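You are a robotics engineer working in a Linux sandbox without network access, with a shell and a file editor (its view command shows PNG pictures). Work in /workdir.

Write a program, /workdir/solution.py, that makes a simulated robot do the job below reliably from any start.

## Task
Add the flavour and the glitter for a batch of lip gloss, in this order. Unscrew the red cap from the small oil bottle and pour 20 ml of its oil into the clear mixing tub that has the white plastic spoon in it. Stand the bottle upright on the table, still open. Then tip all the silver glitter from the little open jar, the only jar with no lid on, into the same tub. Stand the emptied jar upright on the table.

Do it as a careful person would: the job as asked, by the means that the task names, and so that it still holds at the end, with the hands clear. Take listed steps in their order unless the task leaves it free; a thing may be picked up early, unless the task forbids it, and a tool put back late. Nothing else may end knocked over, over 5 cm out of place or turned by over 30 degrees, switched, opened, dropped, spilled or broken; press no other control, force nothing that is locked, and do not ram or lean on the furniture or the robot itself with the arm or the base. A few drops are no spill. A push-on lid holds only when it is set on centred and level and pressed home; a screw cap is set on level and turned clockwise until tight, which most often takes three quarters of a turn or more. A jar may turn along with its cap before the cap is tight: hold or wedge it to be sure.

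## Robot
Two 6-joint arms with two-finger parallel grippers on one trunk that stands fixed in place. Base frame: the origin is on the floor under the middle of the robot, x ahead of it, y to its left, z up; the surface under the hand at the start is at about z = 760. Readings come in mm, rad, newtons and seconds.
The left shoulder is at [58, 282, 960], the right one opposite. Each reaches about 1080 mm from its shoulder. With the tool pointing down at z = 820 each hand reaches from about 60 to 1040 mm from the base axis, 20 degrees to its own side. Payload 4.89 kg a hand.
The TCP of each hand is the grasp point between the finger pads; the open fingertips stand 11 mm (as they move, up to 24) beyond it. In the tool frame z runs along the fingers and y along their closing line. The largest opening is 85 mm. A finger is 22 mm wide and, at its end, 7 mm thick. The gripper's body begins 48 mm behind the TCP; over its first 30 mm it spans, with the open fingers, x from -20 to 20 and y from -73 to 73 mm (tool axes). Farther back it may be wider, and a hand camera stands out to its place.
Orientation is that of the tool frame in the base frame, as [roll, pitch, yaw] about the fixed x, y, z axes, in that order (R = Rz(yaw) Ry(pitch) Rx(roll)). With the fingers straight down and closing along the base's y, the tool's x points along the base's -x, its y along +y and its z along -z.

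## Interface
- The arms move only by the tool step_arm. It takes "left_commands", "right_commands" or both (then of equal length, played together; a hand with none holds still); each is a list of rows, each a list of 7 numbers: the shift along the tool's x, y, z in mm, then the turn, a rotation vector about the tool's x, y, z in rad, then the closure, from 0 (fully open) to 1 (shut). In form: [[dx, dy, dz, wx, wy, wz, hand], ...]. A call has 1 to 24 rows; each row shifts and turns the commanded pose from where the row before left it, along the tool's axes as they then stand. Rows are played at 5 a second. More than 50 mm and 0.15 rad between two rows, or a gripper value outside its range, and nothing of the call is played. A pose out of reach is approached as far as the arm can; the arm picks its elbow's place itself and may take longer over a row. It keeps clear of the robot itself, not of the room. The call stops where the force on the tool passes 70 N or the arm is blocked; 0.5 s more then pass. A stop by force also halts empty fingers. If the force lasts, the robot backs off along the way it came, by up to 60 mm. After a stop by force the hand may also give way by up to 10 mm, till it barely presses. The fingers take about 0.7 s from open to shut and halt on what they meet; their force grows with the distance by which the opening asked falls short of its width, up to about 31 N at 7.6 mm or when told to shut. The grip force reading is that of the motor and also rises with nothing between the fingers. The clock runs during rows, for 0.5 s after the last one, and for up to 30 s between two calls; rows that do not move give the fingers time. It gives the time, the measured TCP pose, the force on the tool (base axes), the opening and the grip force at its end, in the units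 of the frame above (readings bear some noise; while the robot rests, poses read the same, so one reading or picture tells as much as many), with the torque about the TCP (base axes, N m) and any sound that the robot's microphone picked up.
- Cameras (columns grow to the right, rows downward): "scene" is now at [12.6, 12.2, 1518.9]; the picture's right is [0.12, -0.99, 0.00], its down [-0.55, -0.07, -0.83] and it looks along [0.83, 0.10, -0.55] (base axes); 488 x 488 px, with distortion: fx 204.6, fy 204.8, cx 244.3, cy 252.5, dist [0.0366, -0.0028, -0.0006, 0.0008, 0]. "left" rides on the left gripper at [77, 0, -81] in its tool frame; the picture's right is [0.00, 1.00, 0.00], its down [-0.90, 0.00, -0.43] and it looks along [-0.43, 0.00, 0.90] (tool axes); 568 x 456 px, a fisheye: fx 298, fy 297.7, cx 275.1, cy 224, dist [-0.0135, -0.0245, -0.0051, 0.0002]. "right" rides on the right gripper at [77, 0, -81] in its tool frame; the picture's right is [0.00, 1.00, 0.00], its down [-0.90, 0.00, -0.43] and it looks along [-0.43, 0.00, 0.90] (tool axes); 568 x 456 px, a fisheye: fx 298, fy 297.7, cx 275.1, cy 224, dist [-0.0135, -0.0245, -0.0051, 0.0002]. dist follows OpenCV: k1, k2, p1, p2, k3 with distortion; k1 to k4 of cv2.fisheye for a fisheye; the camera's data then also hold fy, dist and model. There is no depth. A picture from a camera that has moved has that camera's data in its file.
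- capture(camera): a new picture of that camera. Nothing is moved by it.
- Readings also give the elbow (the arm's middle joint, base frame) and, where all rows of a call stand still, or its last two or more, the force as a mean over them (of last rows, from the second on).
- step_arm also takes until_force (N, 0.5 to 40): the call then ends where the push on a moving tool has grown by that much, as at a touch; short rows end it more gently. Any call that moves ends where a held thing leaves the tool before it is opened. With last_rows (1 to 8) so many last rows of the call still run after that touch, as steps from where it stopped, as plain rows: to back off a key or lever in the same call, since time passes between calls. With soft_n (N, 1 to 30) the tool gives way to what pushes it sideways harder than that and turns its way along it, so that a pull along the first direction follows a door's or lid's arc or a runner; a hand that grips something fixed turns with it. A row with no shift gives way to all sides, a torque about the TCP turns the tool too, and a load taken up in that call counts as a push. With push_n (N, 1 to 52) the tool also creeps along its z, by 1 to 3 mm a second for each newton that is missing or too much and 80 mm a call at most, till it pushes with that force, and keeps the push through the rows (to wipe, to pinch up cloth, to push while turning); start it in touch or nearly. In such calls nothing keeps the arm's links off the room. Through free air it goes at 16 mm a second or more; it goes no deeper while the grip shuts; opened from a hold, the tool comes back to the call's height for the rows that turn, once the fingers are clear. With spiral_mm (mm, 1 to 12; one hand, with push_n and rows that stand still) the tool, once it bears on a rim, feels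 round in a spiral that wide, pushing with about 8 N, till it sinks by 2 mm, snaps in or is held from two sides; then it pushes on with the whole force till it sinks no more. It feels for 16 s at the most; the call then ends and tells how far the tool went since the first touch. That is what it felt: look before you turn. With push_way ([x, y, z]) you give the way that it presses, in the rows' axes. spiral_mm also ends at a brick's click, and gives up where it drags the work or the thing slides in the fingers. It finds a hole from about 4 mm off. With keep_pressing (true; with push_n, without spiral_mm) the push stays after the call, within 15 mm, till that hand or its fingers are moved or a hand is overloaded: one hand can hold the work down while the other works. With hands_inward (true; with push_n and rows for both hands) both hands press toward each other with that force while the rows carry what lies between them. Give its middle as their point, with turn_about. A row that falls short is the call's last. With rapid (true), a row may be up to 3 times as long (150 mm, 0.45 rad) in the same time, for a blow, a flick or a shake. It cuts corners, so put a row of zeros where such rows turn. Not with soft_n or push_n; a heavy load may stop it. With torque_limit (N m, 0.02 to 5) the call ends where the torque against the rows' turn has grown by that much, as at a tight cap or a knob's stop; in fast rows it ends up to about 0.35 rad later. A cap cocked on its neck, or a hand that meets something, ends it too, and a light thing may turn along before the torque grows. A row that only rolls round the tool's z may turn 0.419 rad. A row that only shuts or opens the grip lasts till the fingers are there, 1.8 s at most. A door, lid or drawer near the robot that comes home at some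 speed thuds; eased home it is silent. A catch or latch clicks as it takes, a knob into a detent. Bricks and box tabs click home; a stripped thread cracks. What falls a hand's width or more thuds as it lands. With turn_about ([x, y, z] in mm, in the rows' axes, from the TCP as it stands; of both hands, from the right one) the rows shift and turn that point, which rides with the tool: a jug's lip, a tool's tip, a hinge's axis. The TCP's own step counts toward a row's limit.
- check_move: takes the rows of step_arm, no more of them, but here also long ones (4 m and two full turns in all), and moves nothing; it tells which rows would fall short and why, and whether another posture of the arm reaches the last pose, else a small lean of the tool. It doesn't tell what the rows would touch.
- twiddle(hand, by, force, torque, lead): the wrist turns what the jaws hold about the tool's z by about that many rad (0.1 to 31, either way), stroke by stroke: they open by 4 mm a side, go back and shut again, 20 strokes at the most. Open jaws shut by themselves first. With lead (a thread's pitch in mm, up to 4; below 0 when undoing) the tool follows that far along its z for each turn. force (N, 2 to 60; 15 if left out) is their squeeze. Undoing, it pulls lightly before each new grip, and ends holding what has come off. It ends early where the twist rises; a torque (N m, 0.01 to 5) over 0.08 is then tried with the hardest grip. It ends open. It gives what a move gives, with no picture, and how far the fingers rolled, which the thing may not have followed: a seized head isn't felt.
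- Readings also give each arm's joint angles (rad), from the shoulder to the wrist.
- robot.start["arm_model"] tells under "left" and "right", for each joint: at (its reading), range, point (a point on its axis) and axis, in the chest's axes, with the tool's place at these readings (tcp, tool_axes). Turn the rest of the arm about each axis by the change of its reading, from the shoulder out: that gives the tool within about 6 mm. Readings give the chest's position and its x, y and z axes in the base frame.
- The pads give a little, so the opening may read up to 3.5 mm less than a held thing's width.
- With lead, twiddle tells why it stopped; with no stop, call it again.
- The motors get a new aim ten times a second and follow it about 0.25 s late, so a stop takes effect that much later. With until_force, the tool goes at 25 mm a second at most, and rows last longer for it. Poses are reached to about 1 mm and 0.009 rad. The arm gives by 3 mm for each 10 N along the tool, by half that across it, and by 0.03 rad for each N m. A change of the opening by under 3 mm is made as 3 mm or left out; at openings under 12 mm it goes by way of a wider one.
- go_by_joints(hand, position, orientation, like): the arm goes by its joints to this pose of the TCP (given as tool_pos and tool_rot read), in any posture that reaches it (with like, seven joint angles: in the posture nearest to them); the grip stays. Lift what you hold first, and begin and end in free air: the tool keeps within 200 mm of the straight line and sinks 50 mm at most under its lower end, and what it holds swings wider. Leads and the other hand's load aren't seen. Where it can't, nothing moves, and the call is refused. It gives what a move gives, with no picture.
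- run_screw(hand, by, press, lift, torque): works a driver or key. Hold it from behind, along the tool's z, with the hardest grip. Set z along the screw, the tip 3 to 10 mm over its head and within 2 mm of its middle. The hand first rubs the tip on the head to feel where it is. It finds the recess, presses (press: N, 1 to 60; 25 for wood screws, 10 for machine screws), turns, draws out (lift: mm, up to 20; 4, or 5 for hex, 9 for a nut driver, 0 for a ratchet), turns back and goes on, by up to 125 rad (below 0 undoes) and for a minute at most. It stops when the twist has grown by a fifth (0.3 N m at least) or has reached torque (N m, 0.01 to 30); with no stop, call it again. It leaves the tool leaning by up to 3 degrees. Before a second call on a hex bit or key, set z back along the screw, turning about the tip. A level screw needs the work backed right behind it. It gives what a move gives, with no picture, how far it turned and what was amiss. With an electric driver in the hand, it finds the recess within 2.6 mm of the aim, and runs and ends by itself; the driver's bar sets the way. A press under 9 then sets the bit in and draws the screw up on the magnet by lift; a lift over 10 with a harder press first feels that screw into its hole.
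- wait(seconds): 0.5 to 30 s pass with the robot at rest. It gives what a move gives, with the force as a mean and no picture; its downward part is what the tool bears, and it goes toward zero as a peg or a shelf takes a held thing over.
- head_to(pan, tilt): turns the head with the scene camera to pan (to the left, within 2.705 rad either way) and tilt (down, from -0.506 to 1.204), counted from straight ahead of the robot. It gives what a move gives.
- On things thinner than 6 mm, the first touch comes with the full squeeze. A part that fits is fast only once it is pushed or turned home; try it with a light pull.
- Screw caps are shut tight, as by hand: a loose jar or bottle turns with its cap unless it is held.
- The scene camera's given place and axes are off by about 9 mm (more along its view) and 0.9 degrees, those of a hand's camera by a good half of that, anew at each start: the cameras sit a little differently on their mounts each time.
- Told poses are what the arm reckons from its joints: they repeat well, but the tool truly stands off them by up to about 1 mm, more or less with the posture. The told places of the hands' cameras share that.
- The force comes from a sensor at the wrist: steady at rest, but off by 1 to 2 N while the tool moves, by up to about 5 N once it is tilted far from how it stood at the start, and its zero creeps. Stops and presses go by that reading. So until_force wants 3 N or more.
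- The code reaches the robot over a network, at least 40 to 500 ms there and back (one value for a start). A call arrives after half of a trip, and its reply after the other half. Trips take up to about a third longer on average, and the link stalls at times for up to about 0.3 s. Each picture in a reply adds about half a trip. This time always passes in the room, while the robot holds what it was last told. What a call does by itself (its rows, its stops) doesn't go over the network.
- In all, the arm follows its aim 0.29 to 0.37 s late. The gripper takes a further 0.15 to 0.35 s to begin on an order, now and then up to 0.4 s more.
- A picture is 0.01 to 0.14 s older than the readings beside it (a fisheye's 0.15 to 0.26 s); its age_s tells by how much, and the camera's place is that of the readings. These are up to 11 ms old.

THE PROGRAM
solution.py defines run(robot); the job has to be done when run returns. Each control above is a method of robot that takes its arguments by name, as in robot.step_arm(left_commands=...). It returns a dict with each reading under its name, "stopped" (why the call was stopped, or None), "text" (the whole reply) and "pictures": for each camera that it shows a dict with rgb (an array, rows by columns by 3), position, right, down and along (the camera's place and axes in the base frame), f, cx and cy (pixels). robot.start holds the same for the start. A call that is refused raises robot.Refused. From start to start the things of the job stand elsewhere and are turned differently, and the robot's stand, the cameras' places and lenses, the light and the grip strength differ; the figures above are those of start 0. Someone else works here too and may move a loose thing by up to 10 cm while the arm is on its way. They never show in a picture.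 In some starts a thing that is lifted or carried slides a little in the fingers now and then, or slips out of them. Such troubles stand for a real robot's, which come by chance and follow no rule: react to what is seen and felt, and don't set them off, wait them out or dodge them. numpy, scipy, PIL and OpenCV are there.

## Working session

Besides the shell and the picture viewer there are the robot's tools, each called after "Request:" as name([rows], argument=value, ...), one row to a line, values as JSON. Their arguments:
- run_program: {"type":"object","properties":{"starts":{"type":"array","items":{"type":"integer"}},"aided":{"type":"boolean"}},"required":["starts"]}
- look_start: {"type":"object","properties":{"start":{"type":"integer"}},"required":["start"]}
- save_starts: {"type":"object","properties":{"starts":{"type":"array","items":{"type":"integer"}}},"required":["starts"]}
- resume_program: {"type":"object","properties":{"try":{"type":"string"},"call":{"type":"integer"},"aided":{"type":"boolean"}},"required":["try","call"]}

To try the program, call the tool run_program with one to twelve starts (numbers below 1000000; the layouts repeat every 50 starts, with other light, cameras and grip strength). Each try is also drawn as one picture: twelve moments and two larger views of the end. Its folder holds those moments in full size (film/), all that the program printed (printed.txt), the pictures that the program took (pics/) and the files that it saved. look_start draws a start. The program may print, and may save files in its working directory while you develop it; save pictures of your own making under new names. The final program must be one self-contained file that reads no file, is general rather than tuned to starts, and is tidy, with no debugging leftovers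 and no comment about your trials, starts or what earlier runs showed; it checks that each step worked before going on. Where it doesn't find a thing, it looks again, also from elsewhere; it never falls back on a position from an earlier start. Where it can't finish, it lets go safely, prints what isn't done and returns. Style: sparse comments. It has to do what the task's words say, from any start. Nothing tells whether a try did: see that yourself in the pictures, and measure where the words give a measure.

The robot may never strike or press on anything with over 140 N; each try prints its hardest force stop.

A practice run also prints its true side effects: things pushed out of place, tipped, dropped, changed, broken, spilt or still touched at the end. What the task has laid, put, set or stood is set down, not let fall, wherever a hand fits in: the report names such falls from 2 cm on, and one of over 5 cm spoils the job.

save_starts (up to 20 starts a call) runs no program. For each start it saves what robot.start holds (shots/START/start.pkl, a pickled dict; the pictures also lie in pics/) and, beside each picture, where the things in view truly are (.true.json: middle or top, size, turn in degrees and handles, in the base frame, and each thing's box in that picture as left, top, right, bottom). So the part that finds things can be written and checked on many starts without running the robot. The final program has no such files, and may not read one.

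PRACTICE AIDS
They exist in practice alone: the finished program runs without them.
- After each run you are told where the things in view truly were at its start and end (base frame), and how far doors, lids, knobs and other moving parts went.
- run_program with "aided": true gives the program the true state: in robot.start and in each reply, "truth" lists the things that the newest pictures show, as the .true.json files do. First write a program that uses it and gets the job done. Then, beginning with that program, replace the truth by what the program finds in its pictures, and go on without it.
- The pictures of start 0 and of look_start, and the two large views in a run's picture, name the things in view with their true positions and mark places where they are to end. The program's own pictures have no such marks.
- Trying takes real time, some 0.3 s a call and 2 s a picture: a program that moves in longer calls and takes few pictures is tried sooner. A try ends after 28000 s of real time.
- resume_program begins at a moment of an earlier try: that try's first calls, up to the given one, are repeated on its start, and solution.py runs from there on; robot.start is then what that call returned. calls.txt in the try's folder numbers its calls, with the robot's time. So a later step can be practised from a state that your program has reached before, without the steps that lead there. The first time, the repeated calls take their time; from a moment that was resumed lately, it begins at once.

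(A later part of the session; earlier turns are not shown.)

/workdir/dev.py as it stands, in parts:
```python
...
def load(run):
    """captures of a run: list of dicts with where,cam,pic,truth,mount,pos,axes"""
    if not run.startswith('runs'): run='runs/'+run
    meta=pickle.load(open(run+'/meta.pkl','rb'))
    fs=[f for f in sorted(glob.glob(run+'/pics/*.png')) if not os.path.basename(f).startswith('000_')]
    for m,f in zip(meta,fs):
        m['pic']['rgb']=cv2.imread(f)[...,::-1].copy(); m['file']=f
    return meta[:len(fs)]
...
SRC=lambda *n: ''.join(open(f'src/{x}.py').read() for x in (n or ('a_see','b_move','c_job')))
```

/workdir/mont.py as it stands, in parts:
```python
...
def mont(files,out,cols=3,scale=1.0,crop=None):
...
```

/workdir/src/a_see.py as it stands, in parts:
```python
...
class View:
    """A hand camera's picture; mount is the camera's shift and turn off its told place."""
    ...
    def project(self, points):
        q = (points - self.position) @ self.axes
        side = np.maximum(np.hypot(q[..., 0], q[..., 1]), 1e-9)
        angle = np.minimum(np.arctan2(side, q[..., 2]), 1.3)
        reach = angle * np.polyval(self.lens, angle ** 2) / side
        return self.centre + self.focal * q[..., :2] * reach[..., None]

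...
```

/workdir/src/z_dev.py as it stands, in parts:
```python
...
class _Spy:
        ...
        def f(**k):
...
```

```bash
cd /workdir && cat src/b_move.py src/z_dev.py mk.sh x_fake.py x_fake2.py x_gentle.py dev.py
```

```text
# ---------------------------------------------------------------- moving

# Joint angles, without the fixed third one, with the hand's camera above and below the fingers.
SIDE_POSTURE = (0.0, 0.8, 1.5, 0.4, -1.2, 0.0)
TOP_POSTURE = (0.1, 0.4, 1.5, 1.9, 1.57, 0.0)
JOINTS = [0, 1, 3, 4, 5, 6]
OPEN, SHUT = 0.0, 1.0
TRAVEL_HEIGHT = TABLE + 170


class Trouble(Exception):
    """A step could not be done."""


class Slipped(Trouble):
    """The held thing has left the fingers, or nearly so."""


def frame(azimuth, pitch, camera_above=True):
    """Tool axes with the fingers pointing to the azimuth, by the pitch below level."""
    p = np.radians(pitch)
    z = heading(azimuth) * np.cos(p) - UP * np.sin(p)
    x = (heading(azimuth) * np.sin(p) + UP * np.cos(p)) * (1 if camera_above else -1)
    return np.column_stack([x, np.cross(z, x), z])


def rolled(axes, angle):
    return axes @ turn([0, 0, angle])


def aimed_at(target, distance, axes):
    return target - distance * axes[:, 2], axes


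def hand_balls(opening):
    """Balls that cover the hand: x, y, z in the tool frame, and radius."""
    finger, tip = opening / 2 + 4, 10 - opening / 8
    side = np.array([[0, finger, tip, 12], [0, (finger + 50) / 2, -28, 16], [0, 50, -62, 22],
                     [-38, 15, -101, 22], [82, 15, -101, 23]])
    middle = [[0, 0, -65, 24], [0, 0, -110, 39], [0, 0, -160, 42], [0, 0, -210, 45], [0, 0, -270, 62]]
    return np.vstack([side, side * [1, -1, 1, 1], middle])


def clearance(poses, balls, obstacles):
    """The least gap between the balls at these poses and upright cylinders (middle of the top, radius)."""
    centres = np.array([position + balls[:, :3] @ axes.T for position, axes in poses])
    gaps = [np.maximum(np.hypot(centres[..., 0] - top[0], centres[..., 1] - top[1]) - radius,
                       centres[..., 2] - top[2]) - balls[:, 3] for top, radius in obstacles]
    return float(np.min(gaps))


class Arm:
    """The kinematics of one arm."""

    def __init__(self, model, chest):
        self.rest = np.array(model["at"])[JOINTS]
        self.limits = np.array(model["range"])[JOINTS] + [0.06, -0.06]
        self.points = np.array(model["point"])[JOINTS] + chest
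        self.axes = unit(np.array(model["axis"])[JOINTS])
        self.tcp = np.array(model["tcp"]) + chest
        self.tool_axes = turn(rotvec_of(np.array(model["tool_axes"]).T))

    def azimuth_to(self, point):
        return azimuth_of(point - self.points[0])

    def forward(self, angles):
        rotation, shift, points, axes = np.eye(3), np.zeros(3), [], []
        for point, axis, change in zip(self.points, self.axes, angles - self.rest):
            points.append(rotation @ point + shift)
            axes.append(rotation @ axis)
            own = turn(axis * change)
            shift, rotation = shift + rotation @ (point - own @ point), rotation @ own
        return rotation @ self.tcp + shift, rotation @ self.tool_axes, np.array(points), np.array(axes)

    def solve(self, pose, angles):
        """Joint angles near the given ones that reach the pose well clear of limits and lock-ups, or None."""
        angles = np.array(angles, float)
        for _ in range(30):
            position, tool_axes, points, axes = self.forward(angles)
            error = np.r_[(pose[0] - position) / 300, rotvec_of(pose[1] @ tool_axes.T)]
            if np.linalg.norm(error) < 2e-3:
                inside = np.all((self.limits[:, 0] < angles) & (angles < self.limits[:, 1]))
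                return angles if inside and angles[2] > 0.3 and abs(np.sin(angles[4])) > 0.3 else None
            jacobian = np.r_[np.cross(axes, position - points).T / 300, axes.T]
            change = jacobian.T @ np.linalg.solve(jacobian @ jacobian.T + 1e-4 * np.eye(6), error)
            angles += change * min(1, 0.5 / np.abs(change).max())
        return None

    def reaches(self, poses, angles):
        """Whether the arm can pass through the poses in the posture of these angles."""
        bend = np.sign(angles[4])
        for pose in poses:
            angles = self.solve(pose, angles)
            if angles is None or np.sign(angles[4]) != bend:
                return False
        return True


class Hand:
    """One arm with its gripper and camera. The readings are shared with the other hand."""

    def __init__(self, robot, readings, side):
        self.robot, self.readings, self.side = robot, readings, side
        self.arm = Arm(readings["arm_model"][side], np.array(readings["chest position"]))
        self.closure = OPEN
        self.mount = np.zeros(6)
        self.held = None

    @property
    def position(self):
        return np.array(self.readings[self.side + "_tool_pos"])

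    @property
    def axes(self):
        return Rotation.from_euler("xyz", self.readings[self.side + "_tool_rot"]).as_matrix()

    @property
    def angles(self):
        return np.array(self.readings[self.side + "_joint angles"])[JOINTS]

    @property
    def camera_above(self):
        return np.sin(self.angles[4]) < 0

    @property
    def width(self):
        return self.readings[self.side + "_grip_width"]

    def call(self, name, **arguments):
        try:
            reply = getattr(self.robot, name)(**arguments)
        except self.robot.Refused as refusal:
            raise Trouble(f"the {self.side} arm refused a move: {refusal}") from None
        self.readings.update(reply)
        if self.held and self.width < 12:
            thing, self.held = self.held, None
            raise Slipped(f"the {thing.name} slipped out of the fingers")
        return reply

    def look(self):
        return View(self.robot.capture(camera=self.side)["pictures"][self.side], self.mount)

    def wait(self, seconds):
        self.call("wait", seconds=seconds)

    def commands(self, rows):
        return {self.side + "_commands": np.array(rows, float).tolist()}

    def play(self, rows, **options):
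        """Plays rows; tells whether the touch asked for with until_force ended them."""
        for first in range(0, len(rows), 24):
            stopped = self.call("step_arm", **self.commands(rows[first:first + 24]), **options)["stopped"]
            if stopped and "left the tool" in stopped:
                self.wait(0.5)
                raise Slipped(f"the {self.side} hand's hold gave way")
            if stopped and "until_force" in options:
                return True
            if stopped:
                raise Trouble(f"the {self.side} arm was stopped: {stopped}")
        return False

    def follow(self, poses, step=45.0, spin=0.14, **options):
        position, axes, rows = self.position, self.axes, []
        for goal, goal_axes in poses:
            shift, rotvec = goal - position, rotvec_of(axes.T @ goal_axes)
            count = int(max(np.linalg.norm(shift) / step, np.linalg.norm(rotvec) / spin)) + 1
            rows += [[*shift @ axes @ turn(rotvec * k / count) / count, *rotvec / count, self.closure]
                     for k in range(count)]
            position, axes = goal, goal_axes
        touched = self.play(rows, **options)
        if not touched and np.linalg.norm(self.position - position) > 15:
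            raise Trouble(f"the {self.side} arm fell short of its goal")
        return touched

    def move(self, position, axes=None, **options):
        return self.follow([(position, self.axes if axes is None else axes)], **options)

    def route(self, position, axes):
        """Poses that lead up, over everything on the table, and down."""
        poses = [(position, axes)]
        if level_distance(position, self.position) > 15:
            if position[2] < TRAVEL_HEIGHT:
                poses.insert(0, (at_height(position, TRAVEL_HEIGHT), axes))
            if self.position[2] < TRAVEL_HEIGHT - 5:
                poses.insert(0, (at_height(self.position, TRAVEL_HEIGHT), self.axes))
        return poses

    def travel(self, position, axes):
        self.follow(self.route(position, axes), step=25 if self.held else 45)

    def can_go(self, poses):
        """Whether the arm can travel to the first pose and on through the others without meeting the robot."""
        path = [(self.position, self.axes), *self.route(*poses[0]), *poses[1:]]
        rows = [[*(goal - position) @ axes, *rotvec_of(axes.T @ goal_axes), self.closure]
                for (position, axes), (goal, goal_axes) in zip(path, path[1:])]
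        try:
            return "fall short" not in self.robot.check_move(**self.commands(rows))["text"]
        except self.robot.Refused:
            return False

    def roll(self, angle, rise=0.0, spin=0.4):
        """Rolls round the tool's z and draws back along it by the rise."""
        count = int(abs(angle) / spin) + 1
        self.play([[0, 0, -rise / count, 0, 0, angle / count, self.closure]] * count)

    def grip(self, closure):
        self.closure = closure
        self.play([[0, 0, 0, 0, 0, 0, closure]])

    def take_side_posture(self):
        """Swings the wrist over in free air, so that the camera is above the fingers."""
        outward = 1 if self.side == "left" else -1
        for x, y, azimuth in ((560, 550, 20), (660, 430, 40), (660, 330, 20), (560, 330, 40)):
            position, axes = np.array([x, outward * y, 1020.0]), frame(-outward * azimuth, 25)
            like = np.insert(self.arm.solve((position, axes), SIDE_POSTURE), 2, 0)
            with suppress(Trouble):
                self.call("go_by_joints", hand=self.side, position=position.tolist(), like=like.tolist(),
                          orientation=Rotation.from_matrix(axes).as_euler("xyz").tolist())
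            if self.camera_above:
                self.move(np.array([660, outward * 330, 1020.0]), frame(-outward * 25, 25))
                return
        raise Trouble(f"the {self.side} arm can't take up its working posture")


import pickle as _pk, traceback as _tb, time as _tm
_final_run = run
class _Spy:
    def __init__(s, robot):
        s._r, s.start, s.Refused, s._log, s._meta = robot, robot.start, robot.Refused, open('log.txt', 'w'), []
    def __getattr__(s, name):
        def f(**k):
            where = '>'.join(x.name for x in _tb.extract_stack()[:-1] if x.name not in ('run', 'call', 'play', 'follow', '<module>', '<lambda>', 'look'))
            where = where[max(where.find(x) for x in ('survey', 'uncap', 'pour_oil', 'stand_bottle', 'pour_glitter', 'stand_jar', 'let_go')):]
            r = getattr(s._r, name)(**k)
            if name == 'capture':
                h = k['camera']; job = _JOB[0]; hand = getattr(job, h, None); p = r['pictures'][h]
                s._meta.append(dict(where=where, cam=h, pic={a: b for a, b in p.items() if a != 'rgb'}, truth=r.get('truth'), mount=hand and hand.mount.copy(), pos=hand and hand.position, axes=hand and hand.axes))
                _pk.dump(s._meta, open('meta.pkl', 'wb'))
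                t = {x['name'][:4]: (x.get('centre'), x.get('tilt')) for x in r.get('truth') or [] if x['name'][:4] in ('cher', 'glit', 'mixi')}
                print(f"  PIC {len(s._meta)} {h} {where} {t}", file=s._log, flush=True)
            elif name != 'check_move':
                h = k.get('hand') or ('right' if 'right_commands' in k else 'left')
                extra = ''
                for hand in (_JOB[0].left, _JOB[0].right):
                    for x in (r.get('truth') or []) if hand.held else []:
                        if x['name'][:4] == {'bottle': 'cher', 'jar': 'glit'}[hand.held.name] and abs(x['centre'][1]) < 560:
                            ax = Rotation.from_euler('xyz', r[hand.side + '_tool_rot']).as_matrix()
                            extra += f" IN{((np.array(x['centre']) - r[hand.side + '_tool_pos']) @ ax).round().astype(int)}t{x['tilt']}"
                print(f"{r['time']:.1f}{extra} {h[0]} {where} n{len(k.get(h + '_commands', []))} {r[h + '_tool_pos']} w{r[h + '_grip_width']} F{r[h + '_force']} {(r['stopped'] or '')[:110]}", file=s._log, flush=True)
            return r
        return f
_JOB = []
def _trace(owner, name):
    f = owner[name] if isinstance(owner, dict) else getattr(owner, name)
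    def g(*a, **k):
        r = f(*a, **k); print('     =', name, r, file=_SPY[0]._log, flush=True); return r
    owner.__setitem__(name, g) if isinstance(owner, dict) else setattr(owner, name, g)
_SPY = []
def run(robot):
    np.set_printoptions(precision=3, suppress=True, linewidth=200)
    init = Job.__init__
    def spy_init(s, r): init(s, r); _JOB.append(s)
    Job.__init__ = spy_init
    _SPY.append(_Spy(robot))
    for n in ('find_cap', 'find_collar', 'find_jar', 'fit_held', 'find_tub', 'find_display', 'read_grams', 'glitter_share', 'solve_mount'): _trace(globals(), n)
    _final_run(_SPY[0])
    j = _JOB[0]
    print('t', j.left.readings['time'], 'weights', j.full_weight, j.weight, 'tilt', j.tilt)
#!/bin/bash
# mk.sh [final|extra.py]: builds solution.py
cd /workdir
if [ "$1" = final ]; then cat src/a_see.py src/b_move.py src/c_job.py > solution.py
else cat src/a_see.py src/b_move.py src/c_job.py $1 src/z_dev.py > solution.py; fi
python3 -c "import ast;ast.parse(open('solution.py').read())"; wc -l solution.py

_survey = Job.survey
def _fake_survey(self):
    _survey(self)
    rng = np.random.default_rng(int(abs(self.start["left_tool_pos"][0] * 1000 + self.start["right_tool_pos"][1] * 10)))
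    def off(): return rng.uniform(60, 100) * heading(rng.uniform(0, 360))
    o = [off() for _ in range(4)]
    self.bottle.foot = self.bottle.foot + o[0]
    self.jar.foot = self.jar.foot + o[1]
    self.tub = self.tub + o[2]
    self.display = (self.display[0] + o[3], self.display[1])
    global TILTS
    d = rng.uniform(2.0, 4.0)
    self._d = d
    print("fake", np.round(o), d)
Job.survey = _fake_survey
_cot = Job.come_over_tub
def _fake_cot(self, hand, thing, watcher, tilts):
    return _cot(self, hand, thing, watcher, tilts)
_po = Job.pour_oil
def _fake_po(self):
    if self.full_weight is None:
        self.full_weight = self.weight = self.weigh()
        self.tilt = float(np.interp(self.weight, WEIGHTS, TILTS)) - self._d
    _po(self)
Job.pour_oil = _fake_po

_lay = Job.lay_cap
def _fake_lay(self):
    Job.lay_cap = _lay
    variant = int(abs(self.start["left_tool_pos"][0] * 10)) % 2
    print("fake cap slip", variant)
    if variant:
        _lay(self)
    else:
        self.right.move(self.right.position - 9 * UP, step=3)
        self.right.grip(0.55)
        self.right.move(self.right.position + 40 * UP)
        self.right.grip(SHUT)
    raise Slipped("fake")
Job.lay_cap = _fake_lay
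Job.pour_glitter = Job.stand_jar = Job.pour_oil = lambda self: None

_grip = Hand.grip
def _gentle(s, closure):
    if closure == SHUT and s.side == 'right' and s.camera_above: closure = 0.56
    _grip(s, closure)
Hand.grip = _gentle
_call = Hand.call
def _call2(s, name, **k):
    r = _call(s, name, **k)
    if s.held and s.closure == 0.56 and s.width < 38.3:
        s.held = None
        raise Slipped('the jar slipped (gentle)')
    return r
Hand.call = _call2
_take = Job.take
_n = [0]
def _take2(s, hand, thing):
    _take(s, hand, thing)
Job.take = _take2
import pickle,glob,json,os,sys,time,numpy as np,cv2
from mont import mont
np.set_printoptions(precision=2,suppress=True,linewidth=200)
def load(run):
    """captures of a run: list of dicts with where,cam,pic,truth,mount,pos,axes"""
    if not run.startswith('runs'): run='runs/'+run
    meta=pickle.load(open(run+'/meta.pkl','rb'))
    fs=[f for f in sorted(glob.glob(run+'/pics/*.png')) if not os.path.basename(f).startswith('000_')]
    for m,f in zip(meta,fs):
        m['pic']['rgb']=cv2.imread(f)[...,::-1].copy(); m['file']=f
    return meta[:len(fs)]
def tru(m,name,near=None):
    for t in m['truth'] or []:
        if t['name']==name and (name!='glitter jar' or t['centre'][1]<500): return t
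def startpic(run,h):
    p=json.load(open(f'runs/{run}/pics/000_{h}.json')); p['rgb']=cv2.imread(f'runs/{run}/pics/000_{h}.png')[...,::-1].copy(); return p
SRC=lambda *n: ''.join(open(f'src/{x}.py').read() for x in (n or ('a_see','b_move','c_job')))
```

```bash
cd /workdir && grep -n "pour_glitter\|stand_jar\|let_go" runs/030_start920/log.txt | grep -v "^.*PIC" | cut -c1-200 | head -60; cat runs/030_start920/printed.txt | tail -20
```

```text
186:220.6 r pour_glitter>come_over_tub>_take2>take>grasp>close_in>travel>_call2 n10 [617.3, -110.8, 845.4] w85.3 F[1.4, -1.4, 2.6] 
189:222.7 r pour_glitter>come_over_tub>_take2>take>grasp>close_in>move>_call2 n4 [691.1, -76.3, 804.5] w85.3 F[0.4, -1.1, 2.4] 
192:224.4 r pour_glitter>come_over_tub>_take2>take>grasp>close_in>move>_call2 n2 [729.8, -53.6, 782.0] w85.3 F[0.3, -1.6, 1.8] 
195:226.9 r pour_glitter>come_over_tub>_take2>take>grasp>_gentle>grip>_call2 n1 [729.7, -53.8, 782.1] w40.0 F[0.6, -1.5, 1.6] 
196:228.5 IN[-3  0  7]t1 r pour_glitter>come_over_tub>_take2>take>move>_call2 n4 [730.2, -53.6, 812.7] w40.0 F[0.7, -1.6, 1.0] 
199:231.5 IN[-3  0  6]t1 l pour_glitter>come_over_tub>watch_tub>look_at>travel>_call2 n8 [807.9, 192.2, 954.0] w85.3 F[0.2, -1.0, -1.7] 
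202:235.7 IN[-3  0  6]t20 r pour_glitter>come_over_tub>travel>_call2 n14 [903.0, -8.6, 927.1] w40.0 F[0.4, -2.3, 2.3] 
205:239.1 IN[-3  0  6]t63 r pour_glitter>come_over_tub>_call2 n11 [907.9, -17.3, 913.0] w40.0 F[0.6, -2.3, 1.2] 
208:243.0 IN[ 66 -74  47]t82 r pour_glitter>_call2 n22 [908.2, -16.2, 909.4] w40.5 F[1.4, -1.8, 1.9] stopped in row 14 (right hand): the held thing left the tool; the commanded pose is now the measure
209:244.2 IN[ 78 -81  57]t99 l pour_glitter>wait>_call2 n0 [808.3, 193.1, 953.8] w85.3 F[0.2, -1.1, -1.9] 
210:245.7 r pour_glitter>come_over_tub>_take2>take>grasp>_gentle>grip>_call2 n1 [908.2, -16.4, 909.5] w85.3 F[1.1, -2.2, 1.6] 
211:250.4 r pour_glitter>come_over_tub>_take2>take>grasp>close_in>travel>_call2 n19 [619.5, -114.1, 844.6] w85.3 F[1.1, -1.4, 2.2] 
215:251.8 r pour_glitter>come_over_tub>_take2>take>grasp>close_in>move>_call2 n1 [619.7, -114.0, 845.8] w85.3 F[1.6, -1.2, 1.4] 
216:253.7 r pour_glitter>come_over_tub>_take2>take>grasp>close_in>search>look_at>travel>_call2 n5 [564.7, -144.2, 990.4] w85.3 F[0.7, -1.7, 1.4] 
220:255.7 r pour_glitter>come_over_tub>_take2>take>grasp>close_in>search>look_at>travel>_call2 n4 [618.7, -206.9, 990.6] w85.3 F[0.5, -0.8, 0.7] 
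224:258.3 r pour_glitter>come_over_tub>_take2>take>grasp>close_in>search>look_at>travel>_call2 n7 [540.3, -63.6, 989.2] w85.3 F[0.2, -1.6, 1.5] 
228:260.5 r pour_glitter>come_over_tub>_take2>take>grasp>close_in>search>look_at>travel>_call2 n5 [582.6, -1.5, 989.4] w85.3 F[0.8, -1.5, 0.8] 
232:263.2 r pour_glitter>come_over_tub>_take2>take>grasp>close_in>search>look_at>travel>_call2 n7 [548.2, -276.8, 989.7] w85.3 F[0.4, -0.6, 1.8] 
236:265.2 r pour_glitter>come_over_tub>_take2>take>grasp>close_in>search>look_at>travel>_call2 n4 [425.6, -162.0, 989.1] w85.3 F[1.1, -1.4, 1.8] 
240:267.7 r pour_glitter>come_over_tub>_take2>take>grasp>close_in>search>look_at>travel>_call2 n6 [678.3, -131.1, 989.1] w85.3 F[-0.3, -0.8, 1.3] 
244:270.4 r let_go>park>travel>_call2 n8 [558.6, -430.3, 1049.2] w85.3 F[-0.6, -1.3, 2.1] 
245:273.6 l let_go>park>travel>_call2 n8 [560.3, 430.4, 1050.4] w85.3 F[0.4, -1.3, -0.3] 
Oil poured: 19 g by the scale, about 21 ml.
Trying again: the jar slipped (gentle).
Stopped: the jar can't be found. Not done: tip in the glitter, stand the jar on the table.
t 273.6 weights 49 30 tilt 94.05
```

```bash
cd /workdir && grep -n "pour_glitter\|stand_jar\|let_go" runs/030_start38/log.txt | grep -v "^.*PIC" | cut -c1-200 | head -70; cat runs/030_start38/printed.txt | tail -10
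```

```text
186:238.8 r pour_glitter>come_over_tub>_take2>take>grasp>close_in>travel>_call2 n12 [657.3, -17.9, 845.7] w85.1 F[-0.6, -3.5, 3.5] 
189:241.9 r pour_glitter>come_over_tub>_take2>take>grasp>close_in>move>_call2 n4 [711.7, 48.1, 804.3] w85.1 F[0.4, -3.5, 3.3] 
192:243.9 r pour_glitter>come_over_tub>_take2>take>grasp>close_in>move>_call2 n2 [739.2, 82.9, 781.6] w85.1 F[0.1, -3.6, 3.6] 
195:246.3 r pour_glitter>come_over_tub>_take2>take>grasp>_gentle>grip>_call2 n1 [739.2, 82.7, 781.7] w40.9 F[0.0, -3.5, 3.2] 
196:248.0 IN[-2  0  8]t0 r pour_glitter>come_over_tub>_take2>take>move>_call2 n4 [739.8, 82.7, 812.2] w40.9 F[-0.3, -3.1, 2.9] 
199:251.4 IN[-2  0  9]t0 l pour_glitter>come_over_tub>watch_tub>look_at>travel>_call2 n8 [812.2, 212.6, 988.7] w85.1 F[1.0, -0.2, -0.7] 
202:255.7 IN[-3  1  8]t20 r pour_glitter>come_over_tub>travel>_call2 n13 [903.5, 44.2, 926.7] w40.3 F[-2.1, -3.6, 4.0] 
205:259.3 IN[-5  1  8]t58 r pour_glitter>come_over_tub>_call2 n11 [908.6, 36.8, 912.7] w39.6 F[-0.7, -3.9, 2.7] 
208:265.4 IN[-6  0  8]t137 r pour_glitter>_call2 n22 [907.2, 43.1, 933.2] w39.6 F[-1.1, -4.2, 3.1] 
209:268.7 IN[-6  0  8]t137 l pour_glitter>wait>_call2 n0 [812.4, 213.3, 989.7] w85.1 F[0.8, -0.3, -0.6] 
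210:274.4 IN[-5  1  8]t26 r pour_glitter>_call2 n24 [905.5, 41.5, 892.5] w39.6 F[-1.7, -4.3, 3.0] 
211:275.6 IN[-5  1  8]t22 r pour_glitter>_call2 n2 [903.9, 43.7, 890.7] w39.6 F[-0.9, -4.2, 3.2] 
212:278.2 IN[-5  1  8]t22 l pour_glitter>park>travel>_call2 n8 [559.3, 430.7, 1048.6] w85.1 F[4.5, -0.3, -1.1] 
213:283.7 IN[-5  1  9]t5 r pour_glitter>hover>travel>_call2 n15 [718.0, -42.7, 831.6] w39.6 F[0.4, -2.9, 2.7] 
217:287.1 IN[-5  0  8]t5 r stand_jar>put_down>stand>move>_call2 n2 [720.6, -41.1, 806.2] w39.6 F[0.3, -3.2, 2.8] 
218:290.0 IN[-5  0  8]t5 r stand_jar>put_down>stand>touch_down>move>_call2 n20 [720.9, -41.3, 785.3] w39.6 F[0.2, -2.8, 4.6] stopped in row 10 (right hand): the force on the tool changed by as much as
219:291.6 r stand_jar>put_down>release>_gentle>grip>_call2 n1 [720.8, -41.4, 785.2] w85.1 F[-0.2, -3.2, 3.5] 
220:293.5 r stand_jar>put_down>release>move>_call2 n5 [611.4, -103.1, 848.9] w85.1 F[0.0, -3.5, 2.9] 
223:297.1 r stand_jar>put_down>park>travel>_call2 n10 [560.9, -430.2, 1048.5] w85.1 F[0.0, -2.5, 1.2] 
Oil poured: 19 g by the scale, about 21 ml.
Done.
t 297.1 weights 51 32 tilt 92.61290322580646
```

```bash
cd /workdir && ls runs/029_start38/pics | tail -30 | tr '\n' ' '; echo; ls runs/029_start32/pics | tail -60 | tr '\n' ' '; echo; ls runs/027_start5427/pics | tail -40 | tr '\n' ' '; echo; cat mont.py; cat runs/029_start38/pics/216_right.json | head -50
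```

```text
176_right.json 176_right.png 178_right.json 178_right.png 181_right.json 181_right.png 185_left.json 185_left.png 187_right.json 187_right.png 189_left.json 189_left.png 204_right.json 204_right.png 216_right.json 216_right.png 221_right.json 221_right.png 224_right.json 224_right.png 227_right.json 227_right.png 230_right.json 230_right.png 233_right.json 233_right.png 236_right.json 236_right.png 240_right.json 240_right.png 
231_right.json 231_right.png 235_right.json 235_right.png 240_right.json 240_right.png 243_right.json 243_right.png 245_right.json 245_right.png 248_right.json 248_right.png 251_right.json 251_right.png 256_right.json 256_right.png 259_right.json 259_right.png 262_right.json 262_right.png 264_right.json 264_right.png 267_right.json 267_right.png 272_right.json 272_right.png 275_right.json 275_right.png 278_right.json 278_right.png 280_right.json 280_right.png 283_right.json 283_right.png 288_right.json 288_right.png 291_right.json 291_right.png 294_right.json 294_right.png 296_right.json 296_right.png 299_right.json 299_right.png 304_right.json 304_right.png 307_right.json 307_right.png 311_right.json 311_right.png 314_right.json 314_right.png 317_right.json 317_right.png 320_right.json 320_right.png 323_right.json 323_right.png 326_right.json 326_right.png 
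244_right.json 244_right.png 248_right.json 248_right.png 253_right.json 253_right.png 256_right.json 256_right.png 258_right.json 258_right.png 260_right.json 260_right.png 264_right.json 264_right.png 269_right.json 269_right.png 272_right.json 272_right.png 274_right.json 274_right.png 276_right.json 276_right.png 280_right.json 280_right.png 285_right.json 285_right.png 288_right.json 288_right.png 290_right.json 290_right.png 294_right.json 294_right.png 297_right.json 297_right.png 299_right.json 299_right.png 302_right.json 302_right.png 307_right.json 307_right.png 
import sys,cv2,numpy as np
def mont(files,out,cols=3,scale=1.0,crop=None):
    ims=[cv2.imread(f) if isinstance(f,str) else f for f in files]
    if crop: ims=[i[crop[1]:crop[3],crop[0]:crop[2]] for i in ims]
    if scale!=1: ims=[cv2.resize(i,None,fx=scale,fy=scale,interpolation=cv2.INTER_CUBIC if scale>1 else cv2.INTER_AREA) for i in ims]
    h=max(i.shape[0] for i in ims); w=max(i.shape[1] for i in ims)
    cols=min(cols,len(ims)); rows=(len(ims)+cols-1)//cols
    M=np.zeros((rows*h,cols*w,3),np.uint8)
    for k,i in enumerate(ims): M[k//cols*h:k//cols*h+i.shape[0],k%cols*w:k%cols*w+i.shape[1]]=i
    cv2.imwrite(out,M)
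if __name__=='__main__':
    mont(sys.argv[4:],sys.argv[1],int(sys.argv[2]),float(sys.argv[3]))
{"position": [638.5, -44.4, 950.9], "right": [0.7858, -0.6186, 0.0032], "down": [-0.4906, -0.6263, -0.6058], "along": [0.3767, 0.4744, -0.7957], "f": 298.0, "cx": 275.1, "cy": 224.0, "fy": 297.7, "dist": [-0.0135, -0.0245, -0.0051, 0.0002], "model": "fisheye", "age_s": 0.207}
```

```bash
cd /workdir && cat > t34.py <<'E'
from dev import *
exec(SRC('a_see'))
def vw(f):
    p=json.load(open(f[:-3]+'json')); p['rgb']=cv2.imread(f)[...,::-1].copy(); return View(p,np.zeros(6))
def crop(f,P,r=45,s=3):
    v=vw(f); u=v.project(np.array(P,float)); im=cv2.getRectSubPix(cv2.imread(f),(2*r,2*r),tuple(map(float,u))); return cv2.resize(im,None,fx=s,fy=s,interpolation=cv2.INTER_CUBIC)
ims=[crop(f'runs/029_start38/pics/{n}_right.png',(746,-15,781),50) for n in (216,221,224,227,230,233,236,240)]
mont(ims,'pics/a.png',4)
E
python3 t34.py
```

```text
(no output)
```

View /workdir/pics/a.png

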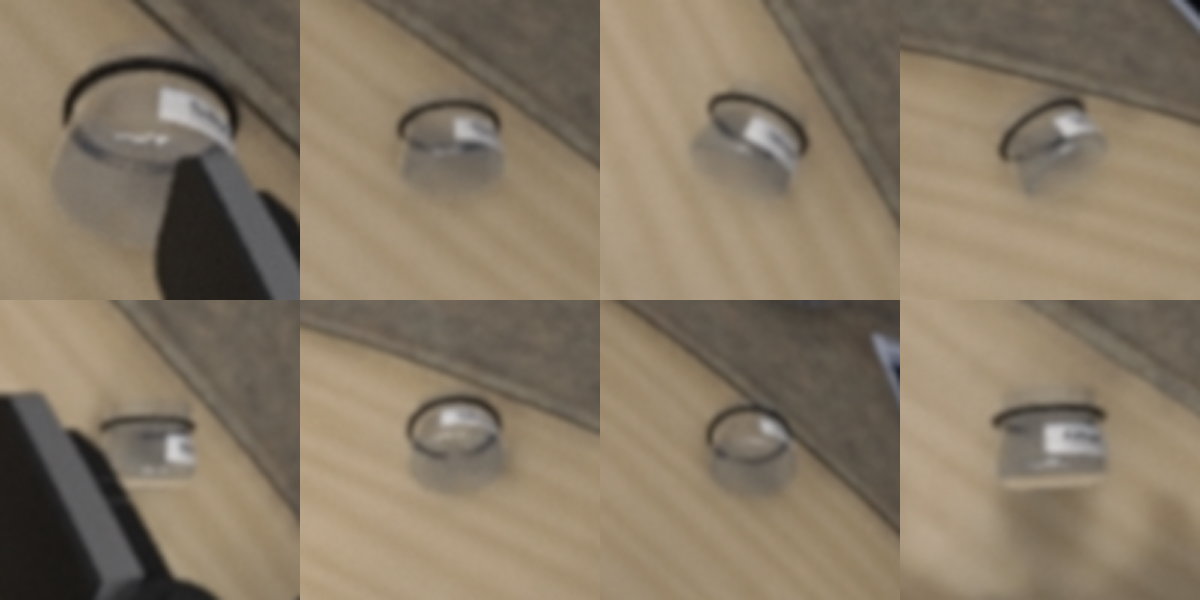

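```bash
cd /workdir && for d in runs/01[5-9]_* runs/02*; do if [ -f $d/printed.txt ]; then n=$(grep -c "Trying again\|cap slipped" $d/printed.txt); if [ $n -gt 0 ]; then echo "$d: $(grep 'Trying again\|cap slipped\|Stopped' $d/printed.txt | tr '\n' '|' | cut -c1-230)"; [ -f $d/log.txt ] && grep "left the tool" $d/log.txt | cut -c1-150; fi; fi; done
```

```text
runs/015_start14: Trying again: the jar slipped out of the fingers.|
217.4 IN[-139  -21   63]t0 r pour_glitter>come_over_tub>travel n12 [588.9, 44.0, 929.1] w0.0 F[-0.8, 0.9, 1.9] stopped in row 5 (right hand): the held
runs/015_start21: Trying again: the jar slipped out of the fingers.|
300.4 IN[-127   -2   73]t0 r pour_glitter>come_over_tub>travel n13 [619.7, 101.1, 922.1] w0.4 F[2.5, -1.6, -1.0] stopped in row 4 (right hand): the he
runs/021_start2: The cap slipped out of the fingers.|
runs/021_start6: The cap slipped out of the fingers.|
runs/021_start9: The cap slipped out of the fingers.|
runs/022_start1122: Trying again: the right hand lost what it held.|
202.1 r pour_glitter>come_over_tub>travel n10 [683.2, -74.2, 930.2] w0.0 F[2.2, -2.2, 5.3] stopped in row 5 (right hand): the held thing left the tool
runs/022_start314: Trying again: the right hand lost what it held.|
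227.5 r pour_glitter>come_over_tub>travel n12 [570.6, 47.9, 928.4] w6.4 F[0.9, 0.3, 0.5] stopped in row 5 (right hand): the held thing left the tool; 
runs/022_start617: Trying again: the left hand lost what it held.|
150.2 l pour_oil>come_over_tub>travel n14 [912.6, 378.7, 929.5] w0.0 F[-1.0, 0.1, -2.0] stopped in row 4 (left hand): the held thing left the tool; th
runs/022_start718: Trying again: the right hand lost what it held.|Trying again: the right hand lost what it held.|
197.1 r pour_glitter>come_over_tub>travel n11 [638.9, 33.9, 927.8] w0.0 F[-1.4, 0.5, -3.1] stopped in row 5 (right hand): the held thing left the tool
208.7 r pour_glitter>come_over_tub>travel n11 [639.6, 38.9, 922.4] w0.0 F[-1.1, 1.1, -2.6] stopped in row 4 (right hand): the held thing left the tool
runs/022_start920: Trying again: the left hand lost what it held.|
131.8 l pour_oil>come_over_tub>travel n13 [910.9, 363.0, 929.9] w5.9 F[0.6, -1.5, -0.1] stopped in row 5 (left hand): the held thing left the tool; th
runs/023_start251: Trying again: the left hand lost what it held.|
45.4 l uncap>hold_for_opening>stand>hover>travel n11 [741.2, 14.2, 930.5] w0.0 F[-1.0, 2.5, -1.4] stopped in row 4 (left hand): the held thing left th
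runs/024_start1262: Trying again: the left hand lost what it held.|
114.7 l pour_oil>weigh>travel n6 [642.3, 236.0, 929.6] w0.0 F[-1.3, 6.0, 1.0] stopped in row 4 (left hand): the held thing left the tool; the commande
runs/024_start1374: Trying again: the left hand lost what it held.|
119.5 l pour_oil>weigh>travel n6 [655.0, 228.8, 930.0] w0.0 F[2.3, -0.1, 0.4] stopped in row 4 (left hand): the held thing left the tool; the commande
runs/024_start1879: Trying again: the left hand lost what it held.|
116.0 l pour_oil>weigh>travel n6 [624.4, 319.5, 930.2] w0.0 F[1.4, -1.3, -1.1] stopped in row 6 (left hand): the held thing left the tool; the command
runs/024_start352: Trying again: the left hand lost what it held.|Stopped: the bottle can't be found. Not done: unscrew the cap, pour 20 ml of oil, stand the bottle on the table, tip in the glitter, stand the jar on the table.|
runs/027_start5123: Trying again: the jar slipped out of the fingers.|
249.9 r pour_glitter>come_over_tub>travel n23 [620.5, -238.4, 925.0] w16.7 F[1.6, 2.4, -0.7] stopped in row 5 (right hand): the held thing left the to
runs/027_start5427: Trying again: the jar slipped out of the fingers.|Stopped: the jar doesn't stay put in the fingers. Not done: tip in the glitter, stand the jar on the table.|
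290.1 r pour_glitter>hover>travel n20 [622.1, 28.0, 829.6] w29.9 F[-2.2, -1.3, -1.6] stopped in row 20 (right hand): the held thing left the tool; the
runs/029_start32: Trying again: the jar slipped out of the fingers.|Trying again: the jar slipped out of the fingers.|Stopped: the jar, upright, can't be found. Not done: tip in the glitter, stand the jar on the table.|
runs/029_start38: Trying again: the jar slipped out of the fingers.|Stopped: the jar can't be found. Not done: stand the jar on the table.|
```

```bash
cd /workdir && cat t33.py | head -40; ls runs | wc -l; ls runs/029_start38 runs/029_start32; cat runs/029_start38/calls.txt | tail -45 | cut -c1-170
```

```text
import glob,re,sys,numpy as np
def v(l):
    m=re.search(r'\[\s*([-\d.]+)[,\s]+([-\d.]+)',l); return np.array([float(m[1]),float(m[2])]) if m else None
for d in sorted(glob.glob(sys.argv[1])):
    L=open(d+'/log.txt').read().splitlines(); where=''; seen={}
    for l in L:
        if 'PIC' in l: where=l
        m=re.match(r'\s+= (find_\w+) ',l)
        if m and v(l) is not None: seen.setdefault(m[1],[]).append((where,v(l)))
    out=[]
    c=[p for w,p in seen['find_cap'] if 'survey>calibrate' in w]; g=[p for w,p in seen['find_cap'] if 'close_in' in w]
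    if np.linalg.norm(c[0]-g[0])>15: out.append(('cap',c[0],g[0]))
    c=[p for w,p in seen['find_jar'] if 'survey' in w]; g=[p for w,p in seen['find_jar'] if 'close_in' in w]
    if g and np.linalg.norm(c[-1]-g[0])>15: out.append(('jar',c[-1],g[0]))
    for k in ('find_tub','find_display'):
        t=np.array([p for w,p in seen[k]])
        if np.ptp(t,axis=0).max()>18: out.append((k,t.round().tolist()))
    if out: print(d,out)
170
runs/029_start32:
calls.txt
film
film.png
pics
printed.txt
solution.py

runs/029_start38:
calls.txt
film
film.png
pics
printed.txt
solution.py
163 280.1 s step_arm
164 280.3 s check_move
165 280.6 s check_move
166 280.8 s check_move
167 281.1 s check_move
168 281.4 s check_move
169 281.6 s check_move
170 285.6 s step_arm
171 285.8 s capture
172 286.4 s check_move
173 286.6 s check_move
174 286.9 s check_move
175 287.1 s check_move
176 287.4 s check_move
177 287.6 s check_move
178 288.4 s step_arm
179 290.2 s step_arm
180 290.4 s check_move
181 290.7 s check_move
182 292.3 s step_arm
183 292.6 s capture
184 293.9 s step_arm
185 294.2 s check_move
186 296.4 s step_arm
187 296.6 s capture
188 297.3 s check_move
189 299.8 s step_arm
190 300.0 s capture
191 300.5 s check_move
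192 302.8 s step_arm
193 303.0 s capture
194 303.5 s check_move
195 305.3 s step_arm
196 305.6 s capture
197 306.3 s check_move
198 308.8 s step_arm
199 309.0 s capture
200 309.5 s check_move
201 311.2 s step_arm
202 311.5 s capture
203 312.0 s check_move
204 314.1 s step_arm
205 314.3 s capture
206 317.6 s step_arm
207 318.8 s step_arm
```

```bash
cd /workdir && tail -42 runs/024_start352/log.txt | cut -c1-160 | head -20; ls runs/024_start352/pics/*.png | tail -9; python3 mont.py pics/a.png 3 0.8 $(ls runs/024_start352/pics/*.png | tail -8 | head -6)
```

```text
30.4 l survey>move n3 [628.8, 289.5, 1029.9] w85.1 F[-0.1, -0.2, 0.3] 
34.7 l survey>take_side_posture n0 [560.2, 550.4, 1019.6] w85.1 F[0.0, -1.7, 1.1] 
36.8 l survey>take_side_posture>move n6 [659.5, 329.6, 1020.7] w85.1 F[-0.9, -1.2, 1.1] 
39.1 l uncap>hold_for_opening>take>close_in>travel n6 [511.0, 317.2, 845.5] w85.1 F[-0.1, -2.2, 1.4] 
  PIC 8 left uncap>hold_for_opening>take>close_in {}
     = find_cap (array([640.663, 287.266, 856.468]), 1.0)
41.1 l uncap>hold_for_opening>take>close_in>move n4 [595.8, 296.6, 818.7] w85.1 F[-0.7, -2.2, 0.7] 
  PIC 9 left uncap>hold_for_opening>take>close_in {}
     = find_cap (array([640.27 , 287.126, 856.614]), 1.0)
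42.8 l uncap>hold_for_opening>take>close_in>move n2 [640.9, 287.2, 805.2] w85.1 F[-0.8, -1.7, 0.6] 
  PIC 10 left uncap>hold_for_opening>take>close_in {}
     = find_cap (array([640.447, 286.899, 856.328]), 0.96875)
45.0 l uncap>hold_for_opening>take>grip n1 [640.8, 287.4, 805.1] w34.4 F[-0.9, -1.9, 1.1] 
47.7 l uncap>hold_for_opening>stand>hover>travel n7 [650.2, 218.2, 846.0] w22.1 F[0.2, -1.1, 2.9] 
49.6 l uncap>hold_for_opening>take>grip n1 [649.8, 218.0, 845.9] w85.1 F[0.0, -1.7, 1.3] 
52.3 l uncap>hold_for_opening>take>close_in>travel n8 [510.4, 317.6, 846.7] w85.1 F[0.0, -2.2, 1.1] 
  PIC 11 left uncap>hold_for_opening>take>close_in {}
     = find_cap None
53.7 l uncap>hold_for_opening>take>close_in>move n1 [510.4, 316.4, 845.0] w85.1 F[0.2, -2.0, 0.5] 
56.2 l uncap>hold_for_opening>take>close_in>search>look_at>travel n7 [452.8, 329.7, 990.3] w85.1 F[0.4, -1.0, 0.3] 
runs/024_start352/pics/035_left.png
runs/024_start352/pics/043_left.png
runs/024_start352/pics/048_left.png
runs/024_start352/pics/051_left.png
runs/024_start352/pics/055_left.png
runs/024_start352/pics/058_left.png
runs/024_start352/pics/062_left.png
runs/024_start352/pics/065_left.png
runs/024_start352/pics/068_left.png
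```

View /workdir/pics/a.png

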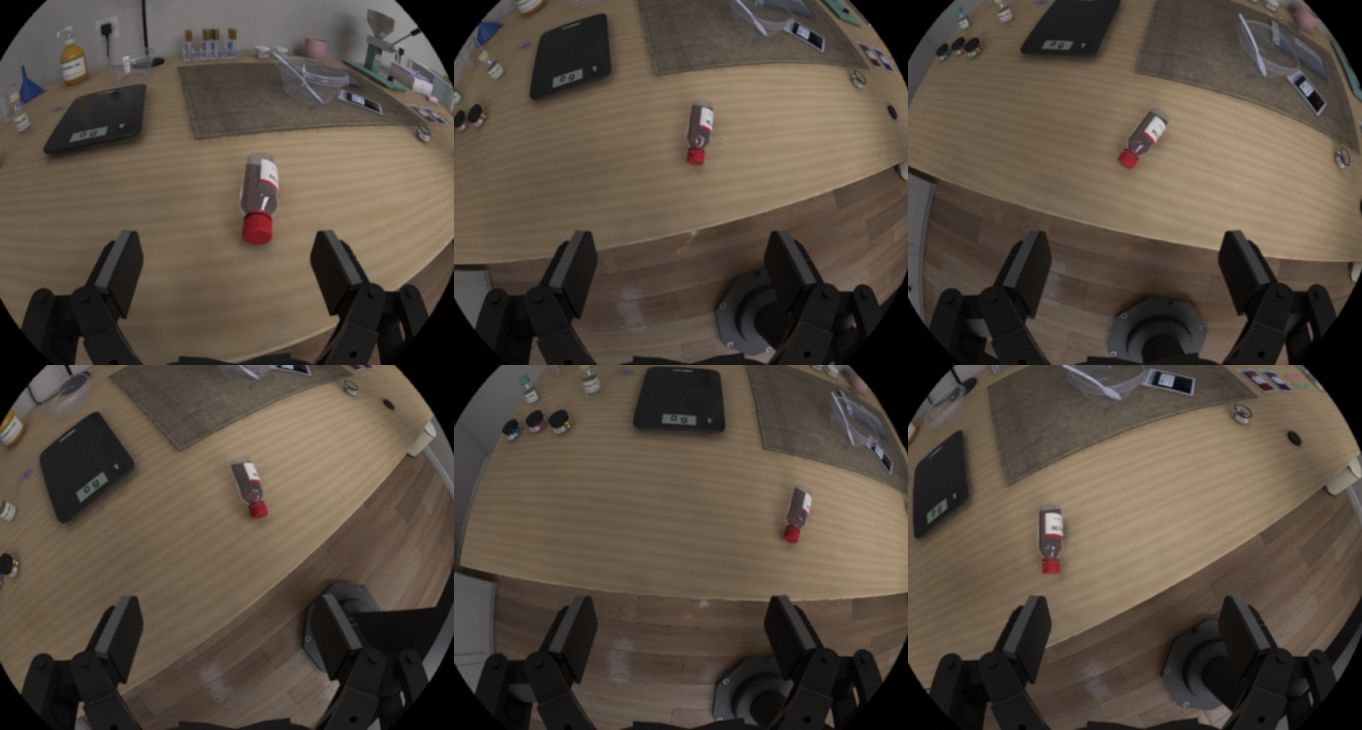

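```bash
cd /workdir && ls runs/029_start38/pics/*right.png | xargs -n1 basename | tr '\n' ' '; echo; ls runs/029_start32/pics/*right.png | xargs -n1 basename| tr '\n' ' '; echo; grep "PIC" runs/027_start5427/log.txt | tail -26 | cut -c1-120; python3 mont.py pics/a.png 4 0.6 $(ls runs/029_start32/pics/*right.png | tail -34 | head -12)
```

```text
000_right.png 007_right.png 011_right.png 051_right.png 053_right.png 056_right.png 058_right.png 126_right.png 131_right.png 174_right.png 176_right.png 178_right.png 181_right.png 187_right.png 204_right.png 216_right.png 221_right.png 224_right.png 227_right.png 230_right.png 233_right.png 236_right.png 240_right.png 
000_right.png 007_right.png 011_right.png 051_right.png 053_right.png 056_right.png 058_right.png 126_right.png 131_right.png 173_right.png 175_right.png 177_right.png 181_right.png 186_right.png 202_right.png 207_right.png 209_right.png 211_right.png 214_right.png 223_right.png 227_right.png 229_right.png 231_right.png 235_right.png 240_right.png 243_right.png 245_right.png 248_right.png 251_right.png 256_right.png 259_right.png 262_right.png 264_right.png 267_right.png 272_right.png 275_right.png 278_right.png 280_right.png 283_right.png 288_right.png 291_right.png 294_right.png 296_right.png 299_right.png 304_right.png 307_right.png 311_right.png 314_right.png 317_right.png 320_right.png 323_right.png 326_right.png 
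  PIC 52 right pour_glitter>come_over_tub>take>grasp>close_in {}
  PIC 53 right pour_glitter>come_over_tub>take>grasp>close_in {}
  PIC 54 right pour_glitter>come_over_tub>take>check_hold {}
  PIC 55 right pour_glitter>come_over_tub>take>release {}
  PIC 56 right pour_glitter>come_over_tub>take>grasp>close_in {}
  PIC 57 right pour_glitter>come_over_tub>take>grasp>close_in {}
  PIC 58 right pour_glitter>come_over_tub>take>grasp>close_in {}
  PIC 59 right pour_glitter>come_over_tub>take>check_hold {}
  PIC 60 right pour_glitter>come_over_tub>take>release {}
  PIC 61 right pour_glitter>come_over_tub>take>grasp>close_in {}
  PIC 62 right pour_glitter>come_over_tub>take>grasp>close_in {}
  PIC 63 right pour_glitter>come_over_tub>take>grasp>close_in {}
  PIC 64 right pour_glitter>come_over_tub>take>check_hold {}
  PIC 65 right pour_glitter>come_over_tub>take>release {}
  PIC 66 right pour_glitter>come_over_tub>take>grasp>close_in {}
  PIC 67 right pour_glitter>come_over_tub>take>grasp>close_in {}
  PIC 68 right pour_glitter>come_over_tub>take>grasp>close_in {}
  PIC 69 right pour_glitter>come_over_tub>take>check_hold {}
  PIC 70 right pour_glitter>come_over_tub>take>release {}
  PIC 71 right pour_glitter>come_over_tub>take>grasp>close_in {}
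  PIC 72 right pour_glitter>come_over_tub>take>grasp>close_in {}
  PIC 73 right pour_glitter>come_over_tub>take>grasp>close_in {}
  PIC 74 right pour_glitter>come_over_tub>take>grasp>close_in {}
  PIC 75 right pour_glitter>come_over_tub>take>grasp>close_in {}
  PIC 76 right pour_glitter>come_over_tub>take>check_hold {}
  PIC 77 right pour_glitter>come_over_tub>take>release {}
```

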